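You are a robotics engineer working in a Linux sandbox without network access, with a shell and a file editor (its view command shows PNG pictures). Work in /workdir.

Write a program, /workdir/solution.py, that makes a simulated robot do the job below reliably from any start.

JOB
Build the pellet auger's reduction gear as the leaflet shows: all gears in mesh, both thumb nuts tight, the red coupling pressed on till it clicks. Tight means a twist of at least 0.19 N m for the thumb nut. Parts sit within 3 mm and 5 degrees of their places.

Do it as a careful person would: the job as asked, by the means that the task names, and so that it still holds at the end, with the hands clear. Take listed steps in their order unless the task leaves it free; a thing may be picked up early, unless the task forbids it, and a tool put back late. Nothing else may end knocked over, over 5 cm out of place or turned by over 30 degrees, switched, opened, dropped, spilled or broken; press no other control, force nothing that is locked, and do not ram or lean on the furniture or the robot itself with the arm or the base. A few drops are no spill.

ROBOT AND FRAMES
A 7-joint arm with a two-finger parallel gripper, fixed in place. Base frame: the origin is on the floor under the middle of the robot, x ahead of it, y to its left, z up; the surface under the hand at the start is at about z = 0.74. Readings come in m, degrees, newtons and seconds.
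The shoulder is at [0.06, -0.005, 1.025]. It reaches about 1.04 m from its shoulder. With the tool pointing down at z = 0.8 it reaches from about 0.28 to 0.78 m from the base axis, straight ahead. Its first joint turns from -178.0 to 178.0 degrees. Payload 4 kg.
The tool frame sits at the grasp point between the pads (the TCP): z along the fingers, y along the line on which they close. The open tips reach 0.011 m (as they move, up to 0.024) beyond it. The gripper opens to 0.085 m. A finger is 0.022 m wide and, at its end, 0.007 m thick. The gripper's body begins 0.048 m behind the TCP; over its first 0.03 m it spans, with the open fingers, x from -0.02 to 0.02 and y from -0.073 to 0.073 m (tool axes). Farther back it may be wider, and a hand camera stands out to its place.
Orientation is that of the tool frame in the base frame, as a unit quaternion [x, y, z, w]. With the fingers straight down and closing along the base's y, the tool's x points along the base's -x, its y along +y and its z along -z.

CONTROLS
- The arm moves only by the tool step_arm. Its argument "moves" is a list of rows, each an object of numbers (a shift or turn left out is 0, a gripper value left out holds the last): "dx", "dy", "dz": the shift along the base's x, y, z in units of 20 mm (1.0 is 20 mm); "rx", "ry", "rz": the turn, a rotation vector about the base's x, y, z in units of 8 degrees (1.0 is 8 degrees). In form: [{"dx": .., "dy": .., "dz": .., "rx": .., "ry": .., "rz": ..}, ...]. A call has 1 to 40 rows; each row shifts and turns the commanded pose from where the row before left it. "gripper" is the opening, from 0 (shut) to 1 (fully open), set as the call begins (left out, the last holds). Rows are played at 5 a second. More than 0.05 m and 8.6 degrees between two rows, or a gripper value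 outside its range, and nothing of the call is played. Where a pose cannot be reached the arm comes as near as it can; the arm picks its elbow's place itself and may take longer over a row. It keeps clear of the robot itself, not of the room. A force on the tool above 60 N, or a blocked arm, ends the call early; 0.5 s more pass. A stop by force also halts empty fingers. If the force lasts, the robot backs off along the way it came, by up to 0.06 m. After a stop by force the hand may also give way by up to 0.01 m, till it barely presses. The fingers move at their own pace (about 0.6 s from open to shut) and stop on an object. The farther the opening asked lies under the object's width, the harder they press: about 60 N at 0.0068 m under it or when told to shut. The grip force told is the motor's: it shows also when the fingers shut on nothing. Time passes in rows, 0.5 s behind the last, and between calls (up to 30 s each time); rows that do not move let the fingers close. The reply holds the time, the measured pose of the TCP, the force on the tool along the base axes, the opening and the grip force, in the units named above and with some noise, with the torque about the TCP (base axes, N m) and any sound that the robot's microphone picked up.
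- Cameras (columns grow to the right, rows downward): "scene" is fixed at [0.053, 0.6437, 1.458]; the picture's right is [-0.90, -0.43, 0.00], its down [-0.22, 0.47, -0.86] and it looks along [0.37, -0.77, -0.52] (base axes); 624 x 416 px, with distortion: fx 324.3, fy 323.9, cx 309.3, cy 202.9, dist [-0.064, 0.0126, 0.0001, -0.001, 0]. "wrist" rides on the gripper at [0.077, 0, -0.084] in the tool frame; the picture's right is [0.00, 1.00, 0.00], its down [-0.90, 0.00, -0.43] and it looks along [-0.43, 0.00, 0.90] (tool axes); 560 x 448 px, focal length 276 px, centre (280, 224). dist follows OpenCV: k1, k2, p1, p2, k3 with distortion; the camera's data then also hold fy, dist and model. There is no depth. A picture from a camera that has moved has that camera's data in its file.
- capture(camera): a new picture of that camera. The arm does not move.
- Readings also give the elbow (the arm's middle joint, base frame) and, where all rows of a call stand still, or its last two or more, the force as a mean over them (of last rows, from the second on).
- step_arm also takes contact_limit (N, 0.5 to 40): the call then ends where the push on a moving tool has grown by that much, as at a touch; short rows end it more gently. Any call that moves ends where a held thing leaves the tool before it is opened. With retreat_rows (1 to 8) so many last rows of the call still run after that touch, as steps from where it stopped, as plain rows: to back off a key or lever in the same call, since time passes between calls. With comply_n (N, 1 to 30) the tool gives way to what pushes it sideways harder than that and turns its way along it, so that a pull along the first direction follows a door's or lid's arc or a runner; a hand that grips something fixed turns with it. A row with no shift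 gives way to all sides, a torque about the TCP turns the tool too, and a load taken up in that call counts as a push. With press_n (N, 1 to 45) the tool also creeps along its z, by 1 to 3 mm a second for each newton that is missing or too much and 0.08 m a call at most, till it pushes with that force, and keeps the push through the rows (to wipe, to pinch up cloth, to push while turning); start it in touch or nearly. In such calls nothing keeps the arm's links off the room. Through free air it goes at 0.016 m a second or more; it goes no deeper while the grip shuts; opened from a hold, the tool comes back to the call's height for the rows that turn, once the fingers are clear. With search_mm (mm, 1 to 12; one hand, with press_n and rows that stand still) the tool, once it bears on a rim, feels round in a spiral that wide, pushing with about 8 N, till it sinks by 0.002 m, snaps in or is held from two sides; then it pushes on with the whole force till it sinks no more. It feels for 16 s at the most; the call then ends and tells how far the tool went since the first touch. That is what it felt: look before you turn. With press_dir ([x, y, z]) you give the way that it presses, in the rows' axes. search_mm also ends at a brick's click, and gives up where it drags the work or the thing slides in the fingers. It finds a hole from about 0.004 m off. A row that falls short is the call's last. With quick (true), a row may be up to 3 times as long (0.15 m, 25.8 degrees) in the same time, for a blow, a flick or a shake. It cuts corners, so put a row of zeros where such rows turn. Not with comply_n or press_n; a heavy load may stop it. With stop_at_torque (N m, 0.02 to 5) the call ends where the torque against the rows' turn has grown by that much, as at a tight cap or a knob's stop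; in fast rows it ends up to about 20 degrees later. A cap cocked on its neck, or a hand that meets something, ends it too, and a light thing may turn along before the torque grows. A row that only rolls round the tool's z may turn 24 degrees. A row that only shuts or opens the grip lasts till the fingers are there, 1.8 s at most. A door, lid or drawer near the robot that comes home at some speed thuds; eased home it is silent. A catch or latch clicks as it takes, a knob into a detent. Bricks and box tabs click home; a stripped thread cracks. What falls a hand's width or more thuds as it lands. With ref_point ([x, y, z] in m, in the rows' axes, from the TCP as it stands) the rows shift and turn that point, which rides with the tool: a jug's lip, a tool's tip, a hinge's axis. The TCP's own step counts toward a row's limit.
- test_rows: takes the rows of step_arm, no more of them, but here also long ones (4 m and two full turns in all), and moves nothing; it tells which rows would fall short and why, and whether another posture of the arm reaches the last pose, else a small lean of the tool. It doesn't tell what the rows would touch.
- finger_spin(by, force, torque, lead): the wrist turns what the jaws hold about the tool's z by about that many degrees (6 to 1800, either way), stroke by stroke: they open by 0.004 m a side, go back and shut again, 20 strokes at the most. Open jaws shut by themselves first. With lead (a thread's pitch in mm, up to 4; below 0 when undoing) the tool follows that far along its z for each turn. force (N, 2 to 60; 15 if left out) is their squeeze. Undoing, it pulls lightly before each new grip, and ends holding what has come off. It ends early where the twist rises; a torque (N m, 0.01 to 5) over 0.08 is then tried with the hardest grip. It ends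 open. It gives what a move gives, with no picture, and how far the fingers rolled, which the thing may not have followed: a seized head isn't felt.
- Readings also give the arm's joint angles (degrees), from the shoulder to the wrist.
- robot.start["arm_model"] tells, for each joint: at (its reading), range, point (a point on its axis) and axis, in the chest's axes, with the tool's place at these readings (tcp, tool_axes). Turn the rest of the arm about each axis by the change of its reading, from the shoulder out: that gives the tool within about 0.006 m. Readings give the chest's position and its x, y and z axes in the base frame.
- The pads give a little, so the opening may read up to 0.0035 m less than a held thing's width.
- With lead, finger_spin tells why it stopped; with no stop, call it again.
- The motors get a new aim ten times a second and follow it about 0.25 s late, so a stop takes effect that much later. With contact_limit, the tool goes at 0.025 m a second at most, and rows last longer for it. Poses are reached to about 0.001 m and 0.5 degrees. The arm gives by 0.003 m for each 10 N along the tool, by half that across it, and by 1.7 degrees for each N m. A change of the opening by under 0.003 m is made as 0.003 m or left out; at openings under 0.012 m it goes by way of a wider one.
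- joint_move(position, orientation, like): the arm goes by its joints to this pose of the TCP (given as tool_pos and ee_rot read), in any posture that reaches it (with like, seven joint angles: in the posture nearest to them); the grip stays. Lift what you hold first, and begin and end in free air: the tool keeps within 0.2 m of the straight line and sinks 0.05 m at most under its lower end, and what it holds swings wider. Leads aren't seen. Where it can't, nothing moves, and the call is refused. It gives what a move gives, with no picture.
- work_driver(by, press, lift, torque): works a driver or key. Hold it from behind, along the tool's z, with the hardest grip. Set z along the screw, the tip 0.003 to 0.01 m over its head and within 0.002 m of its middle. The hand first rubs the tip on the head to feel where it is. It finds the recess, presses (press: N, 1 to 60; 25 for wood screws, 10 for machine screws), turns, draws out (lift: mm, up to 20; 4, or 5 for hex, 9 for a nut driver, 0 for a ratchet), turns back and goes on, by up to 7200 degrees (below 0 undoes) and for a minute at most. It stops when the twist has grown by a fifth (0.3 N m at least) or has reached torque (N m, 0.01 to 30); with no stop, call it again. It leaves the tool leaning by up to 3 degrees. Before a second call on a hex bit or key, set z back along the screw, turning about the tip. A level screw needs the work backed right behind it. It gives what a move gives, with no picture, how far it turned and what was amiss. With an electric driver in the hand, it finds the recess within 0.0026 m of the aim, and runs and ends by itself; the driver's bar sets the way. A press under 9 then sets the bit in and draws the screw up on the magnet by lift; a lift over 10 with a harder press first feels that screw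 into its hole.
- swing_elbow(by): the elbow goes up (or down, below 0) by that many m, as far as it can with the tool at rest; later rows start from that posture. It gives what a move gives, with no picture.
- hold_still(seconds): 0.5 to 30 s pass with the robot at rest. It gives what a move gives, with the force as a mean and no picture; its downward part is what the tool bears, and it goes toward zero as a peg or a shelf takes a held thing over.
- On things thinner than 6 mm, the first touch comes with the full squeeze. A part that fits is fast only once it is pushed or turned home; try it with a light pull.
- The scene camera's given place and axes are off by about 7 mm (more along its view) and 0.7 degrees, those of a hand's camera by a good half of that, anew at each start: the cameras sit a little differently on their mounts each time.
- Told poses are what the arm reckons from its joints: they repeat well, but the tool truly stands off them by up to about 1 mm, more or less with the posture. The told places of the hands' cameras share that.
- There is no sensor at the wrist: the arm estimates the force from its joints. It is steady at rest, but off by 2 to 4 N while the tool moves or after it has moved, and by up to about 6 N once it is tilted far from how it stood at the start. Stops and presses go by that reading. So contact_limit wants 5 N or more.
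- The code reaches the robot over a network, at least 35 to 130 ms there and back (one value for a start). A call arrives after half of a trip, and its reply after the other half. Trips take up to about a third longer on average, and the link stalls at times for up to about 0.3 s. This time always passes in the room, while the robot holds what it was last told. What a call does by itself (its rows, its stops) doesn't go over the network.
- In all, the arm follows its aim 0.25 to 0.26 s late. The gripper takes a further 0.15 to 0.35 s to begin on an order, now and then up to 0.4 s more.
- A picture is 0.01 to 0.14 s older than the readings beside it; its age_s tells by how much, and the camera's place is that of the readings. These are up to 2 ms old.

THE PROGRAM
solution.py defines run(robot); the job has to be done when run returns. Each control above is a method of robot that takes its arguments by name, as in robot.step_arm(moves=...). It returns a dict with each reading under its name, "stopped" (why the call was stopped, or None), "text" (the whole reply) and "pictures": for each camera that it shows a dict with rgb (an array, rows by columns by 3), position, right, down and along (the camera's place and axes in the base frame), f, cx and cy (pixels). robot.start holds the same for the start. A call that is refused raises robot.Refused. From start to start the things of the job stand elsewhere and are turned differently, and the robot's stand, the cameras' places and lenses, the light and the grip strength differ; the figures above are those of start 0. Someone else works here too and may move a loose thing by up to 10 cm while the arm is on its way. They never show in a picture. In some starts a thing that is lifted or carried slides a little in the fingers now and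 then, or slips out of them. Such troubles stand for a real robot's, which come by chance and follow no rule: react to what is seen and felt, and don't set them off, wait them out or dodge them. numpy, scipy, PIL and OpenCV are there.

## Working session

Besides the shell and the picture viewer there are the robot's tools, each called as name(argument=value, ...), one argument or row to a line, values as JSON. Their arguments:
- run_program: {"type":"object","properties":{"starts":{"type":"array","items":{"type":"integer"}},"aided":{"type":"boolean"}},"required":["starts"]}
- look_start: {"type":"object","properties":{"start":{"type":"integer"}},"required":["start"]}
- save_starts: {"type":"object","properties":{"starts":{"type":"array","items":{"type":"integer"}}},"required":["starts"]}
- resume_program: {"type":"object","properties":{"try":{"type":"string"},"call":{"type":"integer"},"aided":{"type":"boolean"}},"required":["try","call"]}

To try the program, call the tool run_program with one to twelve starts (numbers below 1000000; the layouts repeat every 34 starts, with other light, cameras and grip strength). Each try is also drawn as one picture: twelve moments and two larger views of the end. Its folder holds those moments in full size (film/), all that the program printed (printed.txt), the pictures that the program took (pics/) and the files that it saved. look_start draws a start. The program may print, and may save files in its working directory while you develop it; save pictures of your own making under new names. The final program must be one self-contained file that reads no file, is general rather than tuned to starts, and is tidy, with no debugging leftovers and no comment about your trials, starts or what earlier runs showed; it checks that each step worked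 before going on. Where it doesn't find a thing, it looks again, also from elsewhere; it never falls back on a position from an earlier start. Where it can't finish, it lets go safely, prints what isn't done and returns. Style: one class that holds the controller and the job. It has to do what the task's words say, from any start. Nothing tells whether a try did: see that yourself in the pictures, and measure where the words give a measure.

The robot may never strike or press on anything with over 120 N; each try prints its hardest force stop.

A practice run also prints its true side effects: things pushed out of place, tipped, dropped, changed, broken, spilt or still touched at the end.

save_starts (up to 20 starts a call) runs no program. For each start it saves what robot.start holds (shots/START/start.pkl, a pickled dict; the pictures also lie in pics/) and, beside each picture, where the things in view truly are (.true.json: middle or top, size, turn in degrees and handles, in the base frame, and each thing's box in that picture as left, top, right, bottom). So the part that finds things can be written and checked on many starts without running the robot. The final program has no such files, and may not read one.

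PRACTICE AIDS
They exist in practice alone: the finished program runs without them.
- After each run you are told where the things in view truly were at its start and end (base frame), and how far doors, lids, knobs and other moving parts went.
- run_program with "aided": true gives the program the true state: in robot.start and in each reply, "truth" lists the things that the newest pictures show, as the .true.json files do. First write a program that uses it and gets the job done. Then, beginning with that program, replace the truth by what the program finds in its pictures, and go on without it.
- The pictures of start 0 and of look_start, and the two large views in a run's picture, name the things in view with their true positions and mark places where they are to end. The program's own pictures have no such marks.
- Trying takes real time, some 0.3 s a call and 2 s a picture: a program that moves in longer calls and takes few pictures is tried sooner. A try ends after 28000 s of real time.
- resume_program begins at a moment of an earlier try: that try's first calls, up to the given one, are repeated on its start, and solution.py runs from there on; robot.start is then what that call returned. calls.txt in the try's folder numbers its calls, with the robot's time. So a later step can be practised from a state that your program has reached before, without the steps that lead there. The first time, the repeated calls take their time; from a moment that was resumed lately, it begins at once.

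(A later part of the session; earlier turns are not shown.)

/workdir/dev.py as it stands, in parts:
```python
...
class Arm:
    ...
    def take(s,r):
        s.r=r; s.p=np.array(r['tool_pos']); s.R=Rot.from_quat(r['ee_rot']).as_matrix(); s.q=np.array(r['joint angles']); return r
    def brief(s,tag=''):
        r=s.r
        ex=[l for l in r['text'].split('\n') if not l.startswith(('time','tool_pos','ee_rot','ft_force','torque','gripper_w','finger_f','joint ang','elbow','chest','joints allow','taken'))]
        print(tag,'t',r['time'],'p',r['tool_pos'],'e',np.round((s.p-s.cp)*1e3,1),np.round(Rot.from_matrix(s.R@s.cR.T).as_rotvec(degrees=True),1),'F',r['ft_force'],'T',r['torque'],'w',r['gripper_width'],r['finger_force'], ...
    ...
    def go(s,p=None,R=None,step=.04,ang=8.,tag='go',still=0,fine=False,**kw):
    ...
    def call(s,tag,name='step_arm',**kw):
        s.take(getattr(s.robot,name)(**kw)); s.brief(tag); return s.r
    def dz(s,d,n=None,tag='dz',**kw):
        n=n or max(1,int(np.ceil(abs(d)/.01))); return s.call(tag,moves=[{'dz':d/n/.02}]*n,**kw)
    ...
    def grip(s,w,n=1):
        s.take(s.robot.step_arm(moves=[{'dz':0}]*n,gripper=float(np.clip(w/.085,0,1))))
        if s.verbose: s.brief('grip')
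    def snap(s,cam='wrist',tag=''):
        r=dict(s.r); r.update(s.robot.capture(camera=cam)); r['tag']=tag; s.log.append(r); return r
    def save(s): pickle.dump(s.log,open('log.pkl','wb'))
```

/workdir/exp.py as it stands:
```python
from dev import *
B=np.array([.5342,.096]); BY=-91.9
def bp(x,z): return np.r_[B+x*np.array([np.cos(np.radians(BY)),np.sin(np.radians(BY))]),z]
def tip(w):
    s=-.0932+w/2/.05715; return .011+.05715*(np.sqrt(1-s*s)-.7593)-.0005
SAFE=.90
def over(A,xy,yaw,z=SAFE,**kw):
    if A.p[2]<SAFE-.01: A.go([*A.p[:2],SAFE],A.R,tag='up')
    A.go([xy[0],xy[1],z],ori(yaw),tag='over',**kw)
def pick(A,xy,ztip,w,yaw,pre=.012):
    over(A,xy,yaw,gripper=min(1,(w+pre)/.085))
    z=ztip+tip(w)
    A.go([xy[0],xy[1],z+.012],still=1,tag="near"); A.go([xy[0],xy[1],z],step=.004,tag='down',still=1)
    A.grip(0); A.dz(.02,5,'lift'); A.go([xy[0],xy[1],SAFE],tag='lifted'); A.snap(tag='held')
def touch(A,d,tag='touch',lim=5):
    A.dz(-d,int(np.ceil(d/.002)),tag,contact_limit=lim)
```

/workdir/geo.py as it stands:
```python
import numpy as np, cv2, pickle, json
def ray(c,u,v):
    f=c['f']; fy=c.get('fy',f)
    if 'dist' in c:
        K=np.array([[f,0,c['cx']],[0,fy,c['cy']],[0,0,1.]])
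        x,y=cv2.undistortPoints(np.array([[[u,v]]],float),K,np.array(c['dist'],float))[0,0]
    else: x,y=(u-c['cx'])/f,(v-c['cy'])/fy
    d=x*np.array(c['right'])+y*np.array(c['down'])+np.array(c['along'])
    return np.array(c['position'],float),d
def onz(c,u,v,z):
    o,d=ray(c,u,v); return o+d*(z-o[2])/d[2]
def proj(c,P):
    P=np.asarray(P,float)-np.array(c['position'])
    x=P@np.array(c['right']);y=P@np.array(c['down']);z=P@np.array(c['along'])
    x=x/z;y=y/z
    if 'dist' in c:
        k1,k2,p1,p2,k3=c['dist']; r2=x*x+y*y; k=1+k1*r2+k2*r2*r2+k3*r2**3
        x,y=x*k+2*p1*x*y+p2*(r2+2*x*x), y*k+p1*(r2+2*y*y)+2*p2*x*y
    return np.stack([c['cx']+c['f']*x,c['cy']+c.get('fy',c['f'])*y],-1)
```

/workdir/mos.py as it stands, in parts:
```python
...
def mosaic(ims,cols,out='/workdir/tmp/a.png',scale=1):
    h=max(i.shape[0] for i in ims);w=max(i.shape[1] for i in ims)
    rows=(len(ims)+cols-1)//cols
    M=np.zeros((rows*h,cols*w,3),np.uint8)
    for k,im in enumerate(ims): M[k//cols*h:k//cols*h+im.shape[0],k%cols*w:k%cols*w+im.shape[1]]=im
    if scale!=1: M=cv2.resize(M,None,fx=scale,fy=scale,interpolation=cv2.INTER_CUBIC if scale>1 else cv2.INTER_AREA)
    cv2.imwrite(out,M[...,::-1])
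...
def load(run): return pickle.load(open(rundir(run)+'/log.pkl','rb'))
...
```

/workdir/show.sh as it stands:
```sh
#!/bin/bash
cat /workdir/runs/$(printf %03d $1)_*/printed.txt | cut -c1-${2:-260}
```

resume_program(
  try="015_start2",
  call=288,
  aided=true,
)

```text
start 2: the program ran to its end; ended at 473 s after 6 calls; force stops 0; side effects: auger bridge is still touched; picture: runs/016_start2/film.png
truly, at the start (base frame, m): gear base middle [0.535, 0.096, 0.779], turned -92.0 degrees; sealed bearing middle [0.421, 0.025, 0.752], turned 124.0 degrees; sealed bearing middle [0.457, 0.268, 0.756], turned 50.0 degrees; axle pin middle [0.52, 0.287, 0.78], turned -90.0 degrees; double gear middle [0.451, 0.531, 0.753], turned -28.0 degrees; short spacer middle [0.627, 0.188, 0.746], turned -19.0 degrees; long spacer middle [0.407, 0.255, 0.772], turned -123.0 degrees; sealed bearing middle [0.373, 0.137, 0.754], turned 131.0 degrees; sealed bearing middle [0.348, -0.095, 0.744], turned 168.0 degrees; axle pin middle [0.509, -0.193, 0.78], turned -89.0 degrees; double gear middle [0.649, 0.035, 0.753], turned -42.0 degrees; short spacer middle [0.597, -0.106, 0.746], turned -64.0 degrees; long spacer middle [0.522, -0.395, 0.76], turned -9.0 degrees; brass gear wheel middle [0.336, 0.414, 0.778], turned 143.0 degrees; motor pinion middle [0.489, -0.422, 0.753], turned -177.0 degrees; bearing plate middle [0.395, 0.07, 0.745], turned -90.0 degrees
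truly, at the end (base frame, m): gear base middle [0.535, 0.096, 0.779], turned -92.0 degrees; sealed bearing middle [0.623, -0.019, 0.744], turned 135.0 degrees; axle pin middle [0.535, 0.116, 0.774], turned -173.0 degrees; double gear middle [0.533, 0.077, 0.782], turned -178.0 degrees; long spacer middle [0.538, 0.206, 0.776], turned 84.0 degrees; axle pin middle [0.534, 0.077, 0.775], turned 179.0 degrees; double gear middle [0.535, 0.116, 0.769], turned -127.0 degrees; brass gear wheel middle [0.537, 0.154, 0.789], turned 1.0 degrees; motor pinion middle [0.533, 0.039, 0.787], turned -136.0 degrees; bearing plate middle [0.535, 0.096, 0.802], turned -92.0 degrees; thumb nut middle [0.355, 0.236, 0.748], turned -151.0 degrees; thumb nut middle [0.444, -0.075, 0.748], turned 78.0 degrees; drive coupling middle [0.395, 0.313, 0.764], turned 93.0 degrees; parts board middle [0.52, 0.365, 0.754], turned -90.0 degrees; leaflet middle [0.829, 0.16, 0.873], turned -97.0 degrees; parts board middle [0.51, -0.271, 0.754], turned -89.0 degrees
[('gear base', [0.535, 0.096, 0.779], -92.0, 0), ('bearing plate', [0.534, 0.096, 0.822], -92.0, 0)]
press t 470.1 p [0.5345, 0.0972, 0.8205] e [  0.5   0.5 -18.4] [0.5 0.5 0.3] F [1.5, 0.4, -1.4] T [-0.02, 0.18, -0.13] w 0.0458 55.7 q7 -85.3 mean force: [1.06, 1.35, -1.55]
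[('gear base', [0.535, 0.096, 0.779], -92.0, 0), ('bearing plate', [0.535, 0.096, 0.803], -92.0, 0)]
press t 472.4 p [0.5348, 0.0976, 0.8195] e [  0.8   0.9 -19.4] [0.  0.3 0.3] F [-1.3, 0.3, 6.2] T [-0.05, 0.19, -0.1] w 0.0458 55.9 q7 -85.6 mean force: [-0.59, 0.42, 4.69]
[('gear base', [0.535, 0.096, 0.779], -92.0, 0), ('bearing plate', [0.535, 0.096, 0.802], -92.0, 0)]
21.45622682571411
```

```bash
cd /workdir; tail -3 runs/016_start2/calls.txt; cat > solution.py <<'E'
import sys,os,time; sys.path.insert(0,'/workdir')
from exp import *
def run(robot):
    A=Arm(robot); t0=time.time()
    def tr(*names):
        T=[t for t in A.snap()['truth'] if t['name'] in names]; print([(t['name'],t['centre'],t['yaw'],t['tilt']) for t in T]); return T
    def chk():
        if A.r['gripper_width']<.005: raise RuntimeError('lost')
    def sink(n,f=8,**k): A.call('sink',moves=[{'dz':0}]*n,press_n=f,comply_n=2,**k)
    try:
        A.grip(.056); A.go([*A.p[:2],SAFE])
        for xy,x,top in (([.623,-.019],-.0575,.827),([.5995,-.10],.0575,.822)):
            pick(A,xy,.7435,.026,0); chk(); tr('sealed bearing')
            over(A,bp(x,0),-92)
            A.go(bp(x,top+.0035+tip(.026)+.003),still=1); A.snap(tag='pre')
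            touch(A,.012); sink(8); tr('sealed bearing')
            A.grip(.034); A.dz(.008); A.grip(.015); sink(3,15); A.go([*A.p[:2],SAFE]); tr('sealed bearing')
        pick(A,[.3948,.3129],.776-.014,.025,30); chk(); tr('drive coupling')
        over(A,bp(-.0575,0),-92)
        A.go(bp(-.0575,.827+.010+tip(.025)+.003),still=1); A.snap(tag='pre')
        touch(A,.02); tr('drive coupling')
        for f in (8,20,35,45):
            sink(5,f); tr('drive coupling')
            if 'click' in A.r['text']: break
        A.grip(.036); A.go([*A.p[:2],SAFE]); tr('drive coupling')
        pick(A,[.4438,-.0753],.757-.009,.0255,0); chk(); tr('thumb nut')
        over(A,bp(.111,0),-92)
        A.go(bp(.111,.819+.008+tip(.025)+.003),still=1); A.snap(tag='pre')
        touch(A,.012); sink(3,5); tr('thumb nut')
    finally: A.save(); print(time.time()-t0)
E
```

```text
292 472.4 s step_arm
293 472.5 s capture
294 472.5 s capture
```

resume_program(
  try="016_start2",
  call=292,
  aided=true,
)

```text
start 2: the program ran to its end; ended at 570 s after 81 calls; force stops 0; side effects: auger nut is still touched; picture: runs/017_start2/film.png
truly, at the start (base frame, m): gear base middle [0.535, 0.096, 0.779], turned -92.0 degrees; sealed bearing middle [0.421, 0.025, 0.752], turned 124.0 degrees; sealed bearing middle [0.457, 0.268, 0.756], turned 50.0 degrees; axle pin middle [0.52, 0.287, 0.78], turned -90.0 degrees; double gear middle [0.451, 0.531, 0.753], turned -28.0 degrees; short spacer middle [0.627, 0.188, 0.746], turned -19.0 degrees; long spacer middle [0.407, 0.255, 0.772], turned -123.0 degrees; sealed bearing middle [0.373, 0.137, 0.754], turned 131.0 degrees; sealed bearing middle [0.348, -0.095, 0.744], turned 168.0 degrees; axle pin middle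 [0.509, -0.193, 0.78], turned -89.0 degrees; double gear middle [0.649, 0.035, 0.753], turned -42.0 degrees; short spacer middle [0.597, -0.106, 0.746], turned -64.0 degrees; long spacer middle [0.522, -0.395, 0.76], turned -9.0 degrees; brass gear wheel middle [0.336, 0.414, 0.778], turned 143.0 degrees; motor pinion middle [0.489, -0.422, 0.753], turned -177.0 degrees; bearing plate middle [0.395, 0.07, 0.745], turned -90.0 degrees
truly, at the end (base frame, m): gear base middle [0.534, 0.096, 0.779], turned -92.0 degrees; sealed bearing middle [0.537, 0.154, 0.813], turned 50.0 degrees; double gear middle [0.533, 0.077, 0.782], turned -176.0 degrees; long spacer middle [0.538, 0.206, 0.776], turned 84.0 degrees; sealed bearing middle [0.535, 0.04, 0.82], turned 40.0 degrees; double gear middle [0.535, 0.116, 0.769], turned -127.0 degrees; long spacer middle [0.531, -0.014, 0.776], turned -21.0 degrees; brass gear wheel middle [0.537, 0.154, 0.789], turned 1.0 degrees; motor pinion middle [0.534, 0.039, 0.786], turned -136.0 degrees; bearing plate middle [0.535, 0.096, 0.802], turned -92.0 degrees; thumb nut middle [0.355, 0.236, 0.748], turned -151.0 degrees; thumb nut middle [0.53, -0.014, 0.823], turned -15.0 degrees; drive coupling middle [0.537, 0.154, 0.831], turned -21.0 degrees; parts board middle [0.51, -0.271, 0.754], turned -89.0 degrees; leaflet middle [0.829, 0.16, 0.873], turned -97.0 degrees; parts board middle [0.52, 0.365, 0.754], turned -90.0 degrees
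  -18.9] [ 0.8 -0.7 -0.3] F [-2.3, -1.0, 38.1] T [-0.09, 0.32, 0.16] w 0.0248 56.0 q7 -94.4 mean force: [-2.06, -0.92, 34.17]
[('drive coupling', [0.539, 0.155, 0.829], -21.0, 0)]
grip t 549.9 p [0.5391, 0.1551, 0.8463] e [  3.    1.6 -17.5] [ 0.6 -0.7 -0.3] F [0.4, -0.7, 0.9] T [-0.01, 0.06, 0.12] w 0.036 0.1 q7 -94.5 mean force: [0.25, -0.69, 0.96]
go t 550.9 p [0.5339, 0.1519, 0.8764] e [ -5.2  -3.2 -23.6] [-0.4  1.2  0.1] F [-0.3, -0.4, 0.0] T [0.03, 0.19, -0.05] w 0.036 0.0 q7 -95.8 
[('drive coupling', [0.537, 0.154, 0.831], -21.0, 0)]
up t 551.7 p [0.5341, 0.1525, 0.8997] e [ 0.2  0.6 -0.3] [0.  0.  0.2] F [-1.0, -1.0, 0.2] T [0.08, -0.05, 0.05] w 0.036 0.0 q7 -96.5 
over t 554.8 p [0.4434, -0.0756, 0.8998] e [-0.4 -0.3 -0.2] [0.3 0.  0.2] F [-0.4, 0.2, 0.8] T [0.0, 0.17, 0.07] w 0.036 0.0 q7 13.9 
near t 556.2 p [0.4435, -0.0752, 0.7839] e [-0.3  0.1  0.1] [-0.2  0.1 -0.3] F [0.4, 0.8, -0.6] T [-0.11, 0.17, 0.07] w 0.036 0.1 q7 13.6 
down t 558.5 p [0.4448, -0.0752, 0.772] e [1.  0.1 0.2] [-0.3  0.1  0.1] F [0.1, -0.2, 0.3] T [-0.03, 0.07, 0.19] w 0.036 0.0 q7 14.0 
grip t 559.8 p [0.4443, -0.0757, 0.773] e [ 0.5 -0.4  1.2] [-0.1 -0.2  0.2] F [-0.4, -1.5, 2.0] T [0.05, -0.07, 0.11] w 0.0252 55.3 q7 14.4 mean force: [-0.21, -0.9, 1.06]
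lift t 561.4 p [0.4438, -0.0753, 0.7927] e [ 0.   0.  20.9] [-0.1 -0.2  0.2] F [0.6, 0.4, -2.0] T [-0.16, 0.03, -0.14] w 0.0252 55.9 q7 14.2 
lifted t 562.7 p [0.4448, -0.0753, 0.9004] e [1.  0.  0.4] [0.  0.2 0.2] F [-0.8, 0.0, -0.1] T [-0.02, -0.09, -0.06] w 0.0252 55.6 q7 13.0 
[('thumb nut', [0.355, 0.236, 0.748], -151.0, 0), ('thumb nut', [0.444, -0.075, 0.876], 78.0, 0)]
over t 565.8 p [0.5301, -0.0157, 0.9001] e [-0.4 -0.8  0.1] [ 0.   0.2 -0.1] F [-0.3, 0.5, 0.4] T [-0.34, 0.08, 0.07] w 0.0252 56.1 q7 -76.2 
go t 566.9 p [0.5295, -0.0146, 0.8537] e [-1.   0.3 -0.1] [ 0.1 -0.2 -0.5] F [0.9, 0.3, -0.1] T [-0.15, 0.18, 0.18] w 0.0252 56.1 q7 -74.6 
touch t 568.5 p [0.53, -0.0145, 0.8476] e [-0.5  0.4 -6.2] [-0.2 -0.5 -0.5] F [0.7, -0.8, 1.8] T [0.14, 0.24, 0.03] w 0.0252 55.0 q7 -74.5 stopped in row 5: the force on the tool changed by as much as was asked; the commanded pose now lies on the row's line, as far along as the tool got
sink t 569.6 p [0.53, -0.0145, 0.8476] e [-0.5  0.4 -6.2] [-0.2 -0.5 -0.5] F [-0.2, -0.8, 6.3] T [0.14, 0.24, 0.05] w 0.0252 55.5 q7 -74.5 mean force: [0.12, -0.76, 4.69]
[('thumb nut', [0.355, 0.236, 0.748], -151.0, 0), ('thumb nut', [0.53, -0.014, 0.823], -15.0, 0)]
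208.2100374698639
```

```bash
cd /workdir; ./show.sh 17 260 | grep -vE "^(over|up|near|down|lift|lifted) " | sed "s/'sealed bearing', //g" | head -52
```

```text
grip t 474.0 p [0.5347, 0.097, 0.8195] e [ 0.  -0.2  0.1] [-0.  -0.  -0.1] F [0.8, -0.2, 0.6] T [-0.03, 0.18, 0.13] w 0.0563 0.0 q7 -85.7 mean force: [0.98, -0.1, 0.26]
go t 475.1 p [0.5343, 0.0974, 0.8962] e [-0.4  0.4 -3.8] [-0.2  0.2  0.8] F [-0.6, -0.3, 1.5] T [-0.06, -0.02, -0.03] w 0.0563 0.0 q7 -88.1 
grip t 482.3 p [0.6231, -0.0195, 0.7676] e [ 0.1 -0.5  0.4] [0.  0.1 0. ] F [-0.8, 0.2, 0.6] T [-0.12, -0.19, 0.15] w 0.0252 55.8 q7 3.5 mean force: [-0.81, 0.37, 0.52]
[([0.623, -0.018, 0.876], 135.0, 0), ([0.599, -0.099, 0.744], 132.0, 0), ([0.533, 0.039, 0.756], 76.0, 0)]
go t 489.2 p [0.5353, 0.1539, 0.8568] e [-0.8  0.4 -0.4] [ 0.2 -0.   0.1] F [-1.1, -0.3, 0.2] T [-0.04, -0.13, 0.1] w 0.0252 55.9 q7 -94.3 
touch t 491.0 p [0.5365, 0.1536, 0.8521] e [ 0.4  0.1 -5.1] [0.  0.2 0.1] F [0.2, -0.3, 0.7] T [0.04, 0.07, 0.16] w 0.0252 55.6 q7 -94.1 stopped in row 6: the force on the tool changed by as much as was asked; the commanded pose now lies on the row's line, as 
sink t 493.2 p [0.5366, 0.1538, 0.8508] e [ 0.5  0.3 -6.4] [ 0.1 -0.2  0.1] F [-0.2, -1.0, 7.7] T [-0.02, 0.04, 0.14] w 0.0252 56.0 q7 -94.0 mean force: [-0.25, -1.0, 6.82]
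[([0.537, 0.154, 0.827], 43.0, 0)]
grip t 494.8 p [0.5363, 0.1538, 0.8508] e [ 0.2  0.3 -6.4] [ 0.1 -0.2  0.1] F [0.0, -0.4, 0.2] T [0.02, 0.05, 0.14] w 0.0339 0.1 q7 -94.0 mean force: [0.05, -0.49, 0.26]
dz t 495.6 p [0.5362, 0.1543, 0.8541] e [ 0.1  0.8 -3.1] [-0.2  0.2 -0.4] F [0.5, -0.2, 0.6] T [-0.07, 0.26, -0.03] w 0.0339 0.0 q7 -94.9 
grip t 496.7 p [0.5353, 0.1538, 0.8555] e [-0.8  0.3 -1.7] [-0.2  0.3 -0.4] F [-0.2, -0.4, 2.9] T [0.01, 0.13, -0.1] w 0.015 0.3 q7 -94.9 mean force: [0.17, -0.49, 1.56]
sink t 497.9 p [0.5376, 0.1543, 0.8548] e [ 1.5  0.8 -2.4] [-0.1 -0.2 -0.4] F [0.0, -1.3, 15.0] T [-0.12, 0.04, 0.05] w 0.015 0.5 q7 -94.8 mean force: [-0.35, -1.04, 11.57]
go t 498.8 p [0.5358, 0.1535, 0.8928] e [-1.8 -0.8 -7.2] [0.  0.3 0.1] F [0.1, -1.5, -0.2] T [0.05, 0.06, -0.12] w 0.0147 0.1 q7 -95.6 
[([0.537, 0.154, 0.827], 43.0, 2)]
grip t 507.4 p [0.5997, -0.1005, 0.7679] e [ 0.2 -0.5  0.7] [0.3 0.3 0.1] F [0.6, 0.1, 0.6] T [-0.11, 0.1, 0.16] w 0.0252 55.4 q7 12.2 mean force: [0.67, 0.19, 0.44]
[([0.537, 0.154, 0.827], 43.0, 2), ([0.599, -0.099, 0.876], 132.0, 0), ([0.533, 0.039, 0.756], 76.0, 0)]
go t 514.5 p [0.5327, 0.0389, 0.8522] e [ 0.4  0.4 -0. ] [ 0.4  0.1 -0.1] F [-0.1, 0.1, -0.1] T [-0.17, -0.06, 0.03] w 0.0252 56.0 q7 -80.6 
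touch t 516.1 p [0.5332, 0.0388, 0.8472] e [ 0.9  0.3 -5. ] [ 0.3  0.2 -0.1] F [-0.2, 0.3, -0.5] T [-0.03, 0.14, 0.1] w 0.0252 56.0 q7 -80.4 stopped in row 5: the force on the tool changed by as much as was asked; the commanded pose now lies on the row's line,
sink t 518.3 p [0.5335, 0.0385, 0.8456] e [ 1.2 -0.  -6.6] [ 0.5 -0.2 -0.1] F [-0.6, 0.1, 6.6] T [0.11, 0.18, 0.15] w 0.0252 55.8 q7 -80.2 mean force: [-0.97, 0.02, 6.66]
[([0.537, 0.154, 0.827], 43.0, 2), ([0.534, 0.039, 0.822], 40.0, 0)]
grip t 519.7 p [0.5331, 0.0384, 0.8456] e [ 0.8 -0.1 -6.6] [ 0.5 -0.  -0.1] F [-0.3, -0.4, -0.3] T [0.09, 0.09, 0.1] w 0.0339 0.0 q7 -80.2 mean force: [-0.26, -0.32, -0.35]
dz t 520.5 p [0.5329, 0.0382, 0.849] e [ 0.6 -0.3 -3.2] [ 0.5 -0.2 -0.1] F [0.2, -0.4, -0.5] T [-0.01, 0.03, -0.01] w 0.0339 0.1 q7 -80.3 
grip t 521.7 p [0.5329, 0.0385, 0.8501] e [ 0.6 -0.  -2.1] [ 0.5 -0.  -0.1] F [-0.8, -0.3, 2.0] T [-0.01, 0.09, -0.06] w 0.015 0.9 q7 -80.4 mean force: [-0.34, -0.43, 0.88]
sink t 522.8 p [0.5342, 0.0389, 0.8476] e [ 1.9  0.4 -4.6] [ 0.6 -0.4 -0.1] F [-1.7, -0.3, 12.7] T [-0.04, -0.09, 0.08] w 0.015 0.7 q7 -80.2 mean force: [-1.77, -0.38, 10.07]
go t 523.8 p [0.5322, 0.0384, 0.8937] e [-2.  -0.5 -6.3] [-0.3  0.5  0.2] F [0.5, 1.0, -0.9] T [-0.12, 0.1, -0.04] w 0.015 0.2 q7 -82.6 
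[([0.537, 0.154, 0.827], 43.0, 2), ([0.536, 0.04, 0.82], 41.0, 0)]
grip t 531.6 p [0.3946, 0.313, 0.7861] e [-0.2  0.1  0.3] [ 0.   0.  -0.5] F [0.6, 0.5, 1.1] T [-0.19, 0.05, 0.13] w 0.0248 55.8 q7 -19.9 mean force: [0.68, 0.32, 1.06]
[('drive coupling', [0.395, 0.314, 0.877], 94.0, 0)]
go t 539.9 p [0.5362, 0.1529, 0.864] e [ 0.1 -0.6  0.2] [-0.2  0.  -0.3] F [1.2, 0.6, 2.9] T [-0.26, 0.08, 0.18] w 0.0248 55.5 q7 -95.8 
touch t 541.2 p [0.5361, 0.153, 0.864] e [-0.  -0.5  0.2] [-0.2  0.  -0.3] F [0.1, 0.4, 1.9] T [-0.08, 0.02, 0.14] w 0.0248 56.2 q7 -95.8 stopped in row 3: the force on the tool changed by as much as was asked; the commanded pose now lies on the row's line, as
[('drive coupling', [0.536, 0.153, 0.842], -29.0, 0)]
sink t 542.8 p [0.537, 0.1531, 0.8639] e [ 0.9 -0.4  0.1] [-0.1 -0.1 -0.3] F [-0.7, 0.3, 8.7] T [-0.2, 0.09, 0.14] w 0.0248 55.8 q7 -95.7 mean force: [-0.69, 0.24, 7.34]
[('drive coupling', [0.537, 0.153, 0.842], -29.0, 0)]
sink t 544.4 p [0.5389, 0.1542, 0.8628] e [ 2.8  0.7 -1. ] [ 0.1 -0.7 -0.3] F [-0.3, 0.5, 18.6] T [-0.3, -0.01, 0.12] w 0.0248 56.0 q7 -95.5 mean force: [-0.46, 0.47, 16.45]
[('drive coupling', [0.539, 0.154, 0.84], -29.0, 1)]
sink t 546.0 p [0.5399, 0.1539, 0.8597] e [ 3.8  0.4 -4.1] [ 0.6 -0.9 -0.1] F [-2.8, -0.7, 33.5] T [-0.21, 0.1, 0.16] w 0.0248 56.0 q7 -94.9 mean force: [-2.78, -0.55, 30.2]
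[('drive coupling', [0.54, 0.154, 0.838], -28.0, 1)]
sink t 547.7 p [0.5388, 0.1545, 0.8449] e [  2.7   1.  -18.9] [ 0.8 -0.7 -0.3] F [-2.3, -1.0, 38.1] T [-0.09, 0.32, 0.16] w 0.0248 56.0 q7 -94.4 mean force: [-2.06, -0.92, 34.17]
[('drive coupling', [0.539, 0.155, 0.829], -21.0, 0)]
grip t 549.9 p [0.5391, 0.1551, 0.8463] e [  3.    1.6 -17.5] [ 0.6 -0.7 -0.3] F [0.4, -0.7, 0.9] T [-0.01, 0.06, 0.12] w 0.036 0.1 q7 -94.5 mean force: [0.25, -0.69, 0.96]
go t 550.9 p [0.5339, 0.1519, 0.8764] e [ -5.2  -3.2 -23.6] [-0.4  1.2  0.1] F [-0.3, -0.4, 0.0] T [0.03, 0.19, -0.05] w 0.036 0.0 q7 -95.8 
[('drive coupling', [0.537, 0.154, 0.831], -21.0, 0)]
grip t 559.8 p [0.4443, -0.0757, 0.773] e [ 0.5 -0.4  1.2] [-0.1 -0.2  0.2] F [-0.4, -1.5, 2.0] T [0.05, -0.07, 0.11] w 0.0252 55.3 q7 14.4 mean force: [-0.21, -0.9, 1.06]
[('thumb nut', [0.355, 0.236, 0.748], -151.0, 0), ('thumb nut', [0.444, -0.075, 0.876], 78.0, 0)]
go t 566.9 p [0.5295, -0.0146, 0.8537] e [-1.   0.3 -0.1] [ 0.1 -0.2 -0.5] F [0.9, 0.3, -0.1] T [-0.15, 0.18, 0.18] w 0.0252 56.1 q7 -74.6 
touch t 568.5 p [0.53, -0.0145, 0.8476] e [-0.5  0.4 -6.2] [-0.2 -0.5 -0.5] F [0.7, -0.8, 1.8] T [0.14, 0.24, 0.03] w 0.0252 55.0 q7 -74.5 stopped in row 5: the force on the tool changed by as much as was asked; the commanded pose now lies on the row's line, a
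sink t 569.6 p [0.53, -0.0145, 0.8476] e [-0.5  0.4 -6.2] [-0.2 -0.5 -0.5] F [-0.2, -0.8, 6.3] T [0.14, 0.24, 0.05] w 0.0252 55.5 q7 -74.5 mean force: [0.12, -0.76, 4.69]
[('thumb nut', [0.355, 0.236, 0.748], -151.0, 0), ('thumb nut', [0.53, -0.014, 0.823], -15.0, 0)]
208.2100374698639
```

```bash
cd /workdir; grep -E " (489\.[0-9]|491\.0|568\.5|569\.6) " runs/017_start2/calls.txt
cat > solution.py <<'E'
import sys,os,time; sys.path.insert(0,'/workdir')
from exp import *
def run(robot):
    A=Arm(robot); t0=time.time(); A.verbose=False
    def tr(*names):
        T=[t for t in A.snap()['truth'] if t['name'] in names and t['centre'][2]>.78]; return [(t['centre'],t['tilt']) for t in T]
    try:
        for k in range(16):
            A.take(robot.step_arm(moves=[{'dz':-.1},{'dz':0},{'dz':0}]))
            print(A.r['tool_pos'],A.r['ft_force'],A.r['text'].split('mean force')[-1][:90].replace('\n',' '),tr('sealed bearing','brass gear wheel'))
            if A.r['ft_force'][2]>45 or A.p[2]<.8315: break
    finally: A.save(); print(time.time()-t0)
E
```

```text
304 489.2 s step_arm
305 489.3 s capture
306 491.0 s step_arm
371 568.5 s step_arm
372 569.6 s step_arm
```

resume_program(
  try="017_start2",
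  call=304,
  aided=true,
)

```text
start 2: the program ran to its end; ended at 509 s after 32 calls; force stops 0; side effects: auger low is still touched; auger output is still touched; picture: runs/018_start2/film.png
truly, at the start (base frame, m): gear base middle [0.535, 0.096, 0.779], turned -92.0 degrees; sealed bearing middle [0.421, 0.025, 0.752], turned 124.0 degrees; sealed bearing middle [0.457, 0.268, 0.756], turned 50.0 degrees; axle pin middle [0.52, 0.287, 0.78], turned -90.0 degrees; double gear middle [0.451, 0.531, 0.753], turned -28.0 degrees; short spacer middle [0.627, 0.188, 0.746], turned -19.0 degrees; long spacer middle [0.407, 0.255, 0.772], turned -123.0 degrees; sealed bearing middle [0.373, 0.137, 0.754], turned 131.0 degrees; sealed bearing middle [0.348, -0.095, 0.744], turned 168.0 degrees; axle pin middle [0.509, -0.193, 0.78], turned -89.0 degrees; double gear middle [0.649, 0.035, 0.753], turned -42.0 degrees; short spacer middle [0.597, -0.106, 0.746], turned -64.0 degrees; long spacer middle [0.522, -0.395, 0.76], turned -9.0 degrees; brass gear wheel middle [0.336, 0.414, 0.778], turned 143.0 degrees; motor pinion middle [0.489, -0.422, 0.753], turned -177.0 degrees; bearing plate middle [0.395, 0.07, 0.745], turned -90.0 degrees
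truly, at the end (base frame, m): gear base middle [0.535, 0.096, 0.779], turned -92.0 degrees; sealed bearing middle [0.542, 0.156, 0.823], turned 44.0 degrees; axle pin middle [0.536, 0.116, 0.775], turned -173.0 degrees; double gear middle [0.534, 0.077, 0.783], turned -178.0 degrees; long spacer middle [0.539, 0.206, 0.776], turned 84.0 degrees; axle pin middle [0.534, 0.077, 0.775], turned 179.0 degrees; double gear middle [0.536, 0.116, 0.77], turned -127.0 degrees; brass gear wheel middle [0.539, 0.155, 0.789], turned 1.0 degrees; bearing plate middle [0.535, 0.096, 0.802], turned -92.0 degrees; thumb nut middle [0.355, 0.236, 0.748], turned -151.0 degrees; thumb nut middle [0.444, -0.075, 0.748], turned 78.0 degrees; drive coupling middle [0.395, 0.313, 0.764], turned 93.0 degrees; parts board middle [0.52, 0.365, 0.754], turned -90.0 degrees; leaflet middle [0.829, 0.16, 0.873], turned -97.0 degrees; parts board middle [0.51, -0.271, 0.754], turned -89.0 degrees
5, 0.1539, 0.8551] [-1.5, -0.9, 9.9] : [-1.5, -0.93, 9.98] torque: [-0.12, -0.06, 0.06] gripper_width: 0.0 finger_force: 45.7 j [([0.538, 0.155, 0.827], 0), ([0.537, 0.154, 0.789], 1)]
[0.5371, 0.1538, 0.8549] [-1.7, -0.6, 13.3] : [-1.74, -0.52, 13.2] torque: [-0.02, 0.03, 0.07] gripper_width: 0.0 finger_force: 46.4 j [([0.539, 0.155, 0.827], 0), ([0.538, 0.154, 0.789], 2)]
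[0.5376, 0.1543, 0.854] [-1.3, -0.9, 14.9] : [-1.32, -0.77, 15.05] torque: [-0.12, 0.15, 0.04] gripper_width: 0.0 finger_force: 46.0  [([0.539, 0.156, 0.826], 0), ([0.538, 0.155, 0.789], 2)]
[0.5375, 0.1544, 0.8528] [-1.1, -0.6, 16.5] : [-1.14, -0.63, 16.57] torque: [-0.13, 0.13, 0.03] gripper_width: 0.0 finger_force: 45.5  [([0.539, 0.156, 0.825], 1), ([0.538, 0.155, 0.789], 2)]
[0.538, 0.1542, 0.8523] [-1.3, -0.7, 18.6] : [-1.35, -0.78, 18.67] torque: [-0.15, 0.09, 0.04] gripper_width: 0.0 finger_force: 45.7  [([0.54, 0.156, 0.824], 1), ([0.538, 0.155, 0.789], 3)]
[0.5385, 0.1543, 0.8512] [-1.6, -0.6, 21.2] : [-1.57, -0.52, 21.26] torque: [-0.14, 0.01, 0.12] gripper_width: 0.0 finger_force: 45.8  [([0.54, 0.156, 0.823], 1), ([0.539, 0.155, 0.789], 3)]
[0.5388, 0.1541, 0.8511] [-2.0, -0.5, 24.4] : [-2.01, -0.61, 24.15] torque: [-0.2, 0.05, 0.16] gripper_width: 0.0 finger_force: 46.0 j [([0.54, 0.155, 0.823], 1), ([0.539, 0.155, 0.789], 3)]
[0.5388, 0.1542, 0.8511] [-2.4, -1.0, 26.4] : [-2.31, -1.09, 26.42] torque: [-0.29, 0.07, 0.15] gripper_width: 0.0 finger_force: 45.9  [([0.54, 0.155, 0.823], 1), ([0.539, 0.155, 0.789], 3)]
[0.539, 0.1543, 0.8511] [-3.1, -1.5, 29.9] : [-3.12, -1.47, 29.93] torque: [-0.27, 0.1, 0.15] gripper_width: 0.0 finger_force: 45.5 j [([0.541, 0.156, 0.823], 0), ([0.539, 0.155, 0.789], 3)]
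[0.5397, 0.154, 0.8514] [-3.4, -1.6, 33.3] : [-3.44, -1.64, 33.3] torque: [-0.28, 0.15, 0.15] gripper_width: 0.0 finger_force: 45.8 j [([0.541, 0.156, 0.823], 0), ([0.539, 0.155, 0.789], 4)]
[0.5399, 0.1539, 0.8513] [-4.2, -1.3, 36.8] : [-4.23, -1.27, 36.83] torque: [-0.3, 0.18, 0.16] gripper_width: 0.0 finger_force: 46.0 j [([0.541, 0.156, 0.823], 0), ([0.539, 0.155, 0.789], 4)]
[0.5399, 0.1538, 0.8513] [-5.5, -1.5, 40.3] : [-5.53, -1.47, 40.34] torque: [-0.31, 0.2, 0.15] gripper_width: 0.0 finger_force: 46.3 j [([0.541, 0.155, 0.823], 1), ([0.539, 0.155, 0.789], 4)]
[0.5399, 0.1539, 0.8513] [-5.8, -2.6, 43.9] : [-5.84, -2.57, 44.0] torque: [-0.34, 0.2, 0.16] gripper_width: 0.0 finger_force: 45.2 jo [([0.542, 0.156, 0.823], 1), ([0.539, 0.155, 0.789], 4)]
101.31314754486084
```

```bash
cd /workdir; ./show.sh 18 260 | head -4; python3 mos.py 18 "[0,1,2,3,7,15]" 3 2 "(160,150,400,400)"
```

```text
[0.5355, 0.1538, 0.8561] [-1.1, -1.0, 2.9] : [-1.19, -0.88, 2.75] torque: [-0.08, -0.02, 0.05] gripper_width: 0.0 finger_force: 46.0  [([0.537, 0.155, 0.827], 4), ([0.537, 0.154, 0.789], 0)]
[0.536, 0.1537, 0.8553] [-1.4, -0.9, 4.7] : [-1.32, -0.77, 4.62] torque: [-0.03, -0.03, 0.1] gripper_width: 0.0 finger_force: 46.0 j [([0.537, 0.155, 0.827], 0), ([0.537, 0.154, 0.789], 1)]
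[0.5365, 0.1539, 0.8553] [-1.5, -0.7, 6.7] : [-1.45, -0.84, 6.63] torque: [-0.08, -0.04, 0.06] gripper_width: 0.0 finger_force: 45.7  [([0.538, 0.155, 0.827], 0), ([0.537, 0.154, 0.789], 1)]
[0.5365, 0.1539, 0.8551] [-1.5, -0.9, 9.9] : [-1.5, -0.93, 9.98] torque: [-0.12, -0.06, 0.06] gripper_width: 0.0 finger_force: 45.7 j [([0.538, 0.155, 0.827], 0), ([0.537, 0.154, 0.789], 1)]
```

View /workdir/tmp/a.png

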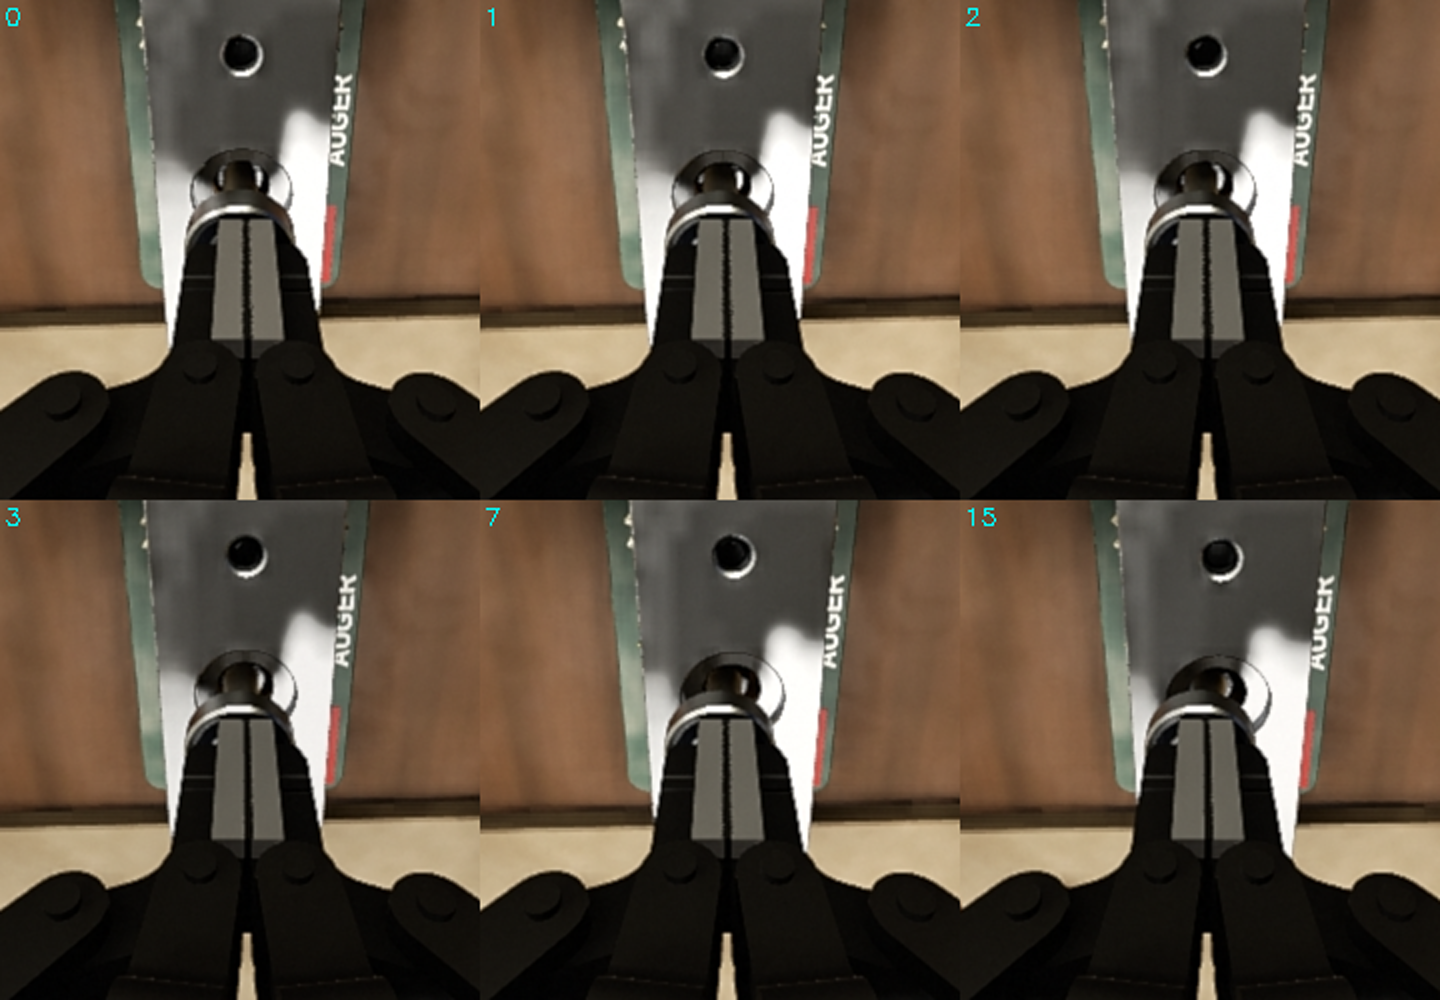

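```bash
cd /workdir
cat > solution.py <<'E'
import sys,os,time; sys.path.insert(0,'/workdir')
from exp import *
def run(robot):
    A=Arm(robot); t0=time.time()
    def tr(*names):
        T=[t for t in A.snap()['truth'] if t['name'] in names and t['centre'][2]>.77]; print([(t['centre'],t['yaw'],t['tilt']) for t in T])
    try:
        A.brief(); tr('thumb nut','gear base')
        for k in range(5):
            A.call('spin','finger_spin',by=1800,force=15,torque=.26,lead=1.25); tr('thumb nut','gear base')
            if A.r['stopped']: break
    finally: A.save(); print(time.time()-t0)
E
```

```text
(no output)
```

resume_program(
  try="017_start2",
  call=372,
  aided=true,
)

```text
start 2: the program ran to its end; ended at 754 s after 7 calls; force stops 0; side effects: none; picture: runs/019_start2/film.png
truly, at the start (base frame, m): gear base middle [0.535, 0.096, 0.779], turned -92.0 degrees; sealed bearing middle [0.421, 0.025, 0.752], turned 124.0 degrees; sealed bearing middle [0.457, 0.268, 0.756], turned 50.0 degrees; axle pin middle [0.52, 0.287, 0.78], turned -90.0 degrees; double gear middle [0.451, 0.531, 0.753], turned -28.0 degrees; short spacer middle [0.627, 0.188, 0.746], turned -19.0 degrees; long spacer middle [0.407, 0.255, 0.772], turned -123.0 degrees; sealed bearing middle [0.373, 0.137, 0.754], turned 131.0 degrees; sealed bearing middle [0.348, -0.095, 0.744], turned 168.0 degrees; axle pin middle [0.509, -0.193, 0.78], turned -89.0 degrees; double gear middle [0.649, 0.035, 0.753], turned -42.0 degrees; short spacer middle [0.597, -0.106, 0.746], turned -64.0 degrees; long spacer middle [0.522, -0.395, 0.76], turned -9.0 degrees; brass gear wheel middle [0.336, 0.414, 0.778], turned 143.0 degrees; motor pinion middle [0.489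, -0.422, 0.753], turned -177.0 degrees; bearing plate middle [0.395, 0.07, 0.745], turned -90.0 degrees
truly, at the end (base frame, m): gear base middle [0.534, 0.096, 0.779], turned -92.0 degrees; sealed bearing middle [0.537, 0.154, 0.813], turned 50.0 degrees; double gear middle [0.533, 0.077, 0.782], turned -176.0 degrees; long spacer middle [0.538, 0.206, 0.776], turned 84.0 degrees; sealed bearing middle [0.535, 0.04, 0.82], turned 40.0 degrees; sealed bearing middle [0.532, 0.039, 0.755], turned 75.0 degrees; double gear middle [0.535, 0.116, 0.769], turned -127.0 degrees; long spacer middle [0.531, -0.014, 0.776], turned -21.0 degrees; brass gear wheel middle [0.537, 0.154, 0.789], turned 1.0 degrees; bearing plate middle [0.535, 0.096, 0.802], turned -92.0 degrees; thumb nut middle [0.355, 0.236, 0.748], turned -151.0 degrees; thumb nut middle [0.53, -0.014, 0.815], turned -29.0 degrees; drive coupling middle [0.537, 0.154, 0.831], turned -21.0 degrees; parts board middle [0.51, -0.271, 0.754], turned -89.0 degrees; leaflet middle [0.829, 0.16, 0.873], turned -97.0 degrees; parts board middle [0.52, 0.365, 0.754], turned -90.0 degrees
 t 569.6 p [0.53, -0.0146, 0.8476] e [0. 0. 0.] [0. 0. 0.] F [-0.2, -0.8, 6.3] T [0.14, 0.24, 0.05] w 0.0252 55.7 q7 -74.5 mean force: [0.12, -0.76, 4.69]
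[([0.534, 0.096, 0.779], -92.0, 0), ([0.53, -0.014, 0.823], -15.0, 0)]
spin t 630.7 p [0.5309, -0.0139, 0.8455] e [ 0.9  0.7 -2.1] [-1.000e-01  4.000e-01 -1.196e+02] F [0.5, 0.1, 0.5] T [-0.05, 0.08, -0.05] w 0.0381 0.0 q7 -173.0 mean force: [0.44, 0.09, -0.17] | fingers rolled: 840.0 | strokes: 6
[([0.534, 0.096, 0.779], -92.0, 0), ([0.53, -0.014, 0.82], -136.0, 0)]
spin t 690.4 p [0.5301, -0.014, 0.8439] e [ 0.1  0.6 -3.7] [   0.7    1.4 -120.1] F [-0.9, -0.6, 0.5] T [-0.02, 0.08, 0.11] w 0.0381 0.0 q7 -172.2 mean force: [-0.92, -0.63, 0.32] | fingers rolled: 720.0 | strokes: 5
[([0.534, 0.096, 0.779], -92.0, 0), ([0.53, -0.014, 0.817], -137.0, 0)]
spin t 754.2 p [0.5306, -0.0143, 0.843] e [ 0.6  0.3 -4.6] [ 1.   1.2 48.5] F [-0.8, -0.8, 1.3] T [0.05, 0.01, -0.03] w 0.0381 0.1 q7 -33.0 mean force: [-0.78, -0.86, 1.11] | fingers rolled: 605.0 | strokes: 6 | stopped: the twist at the wrist rose to the torque asked for
[([0.534, 0.096, 0.779], -92.0, 0), ([0.53, -0.014, 0.815], -29.0, 0)]
539.2430045604706
```

```bash
cd /workdir
python3 - <<'E'
from mos import *
# look at odd things, enlarged
from geo import *
ims=[]
def crop(run,i,u,v,h=40):
    im=load(run)[i]['pictures']['wrist']['rgb']; im=cv2.copyMakeBorder(im,h,h,h,h,0); return cv2.resize(im[v:v+2*h,u:u+2*h],(320,320),interpolation=cv2.INTER_CUBIC)
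ims.append(crop('9_0',10,348,79,20)); ims.append(crop('9_0',11,163,85,20)); ims.append(crop('9_0',9,520,130,20))
L=load('9_21')
for i,r in enumerate(L):
    if r['tag']=='close':
        for t in r['truth']:
            if t['name']=='drive coupling':
                u=proj(r['pictures']['wrist'],t['centre'])
                if 0<u[0]<560 and 0<u[1]<260 and len(ims)<5: ims.append(crop('9_21',i,int(u[0]),int(u[1])))
ims.append(crop(10,4,283,195,85));ims.append(crop(10,1,283,240,60));ims.append(crop(13,6,480,120,50));ims.append(crop('9_0',22,370,185,50));ims.append(crop('9_0',24,280,185,50))
mosaic(ims,5)
E
```

```text
(no output)
```

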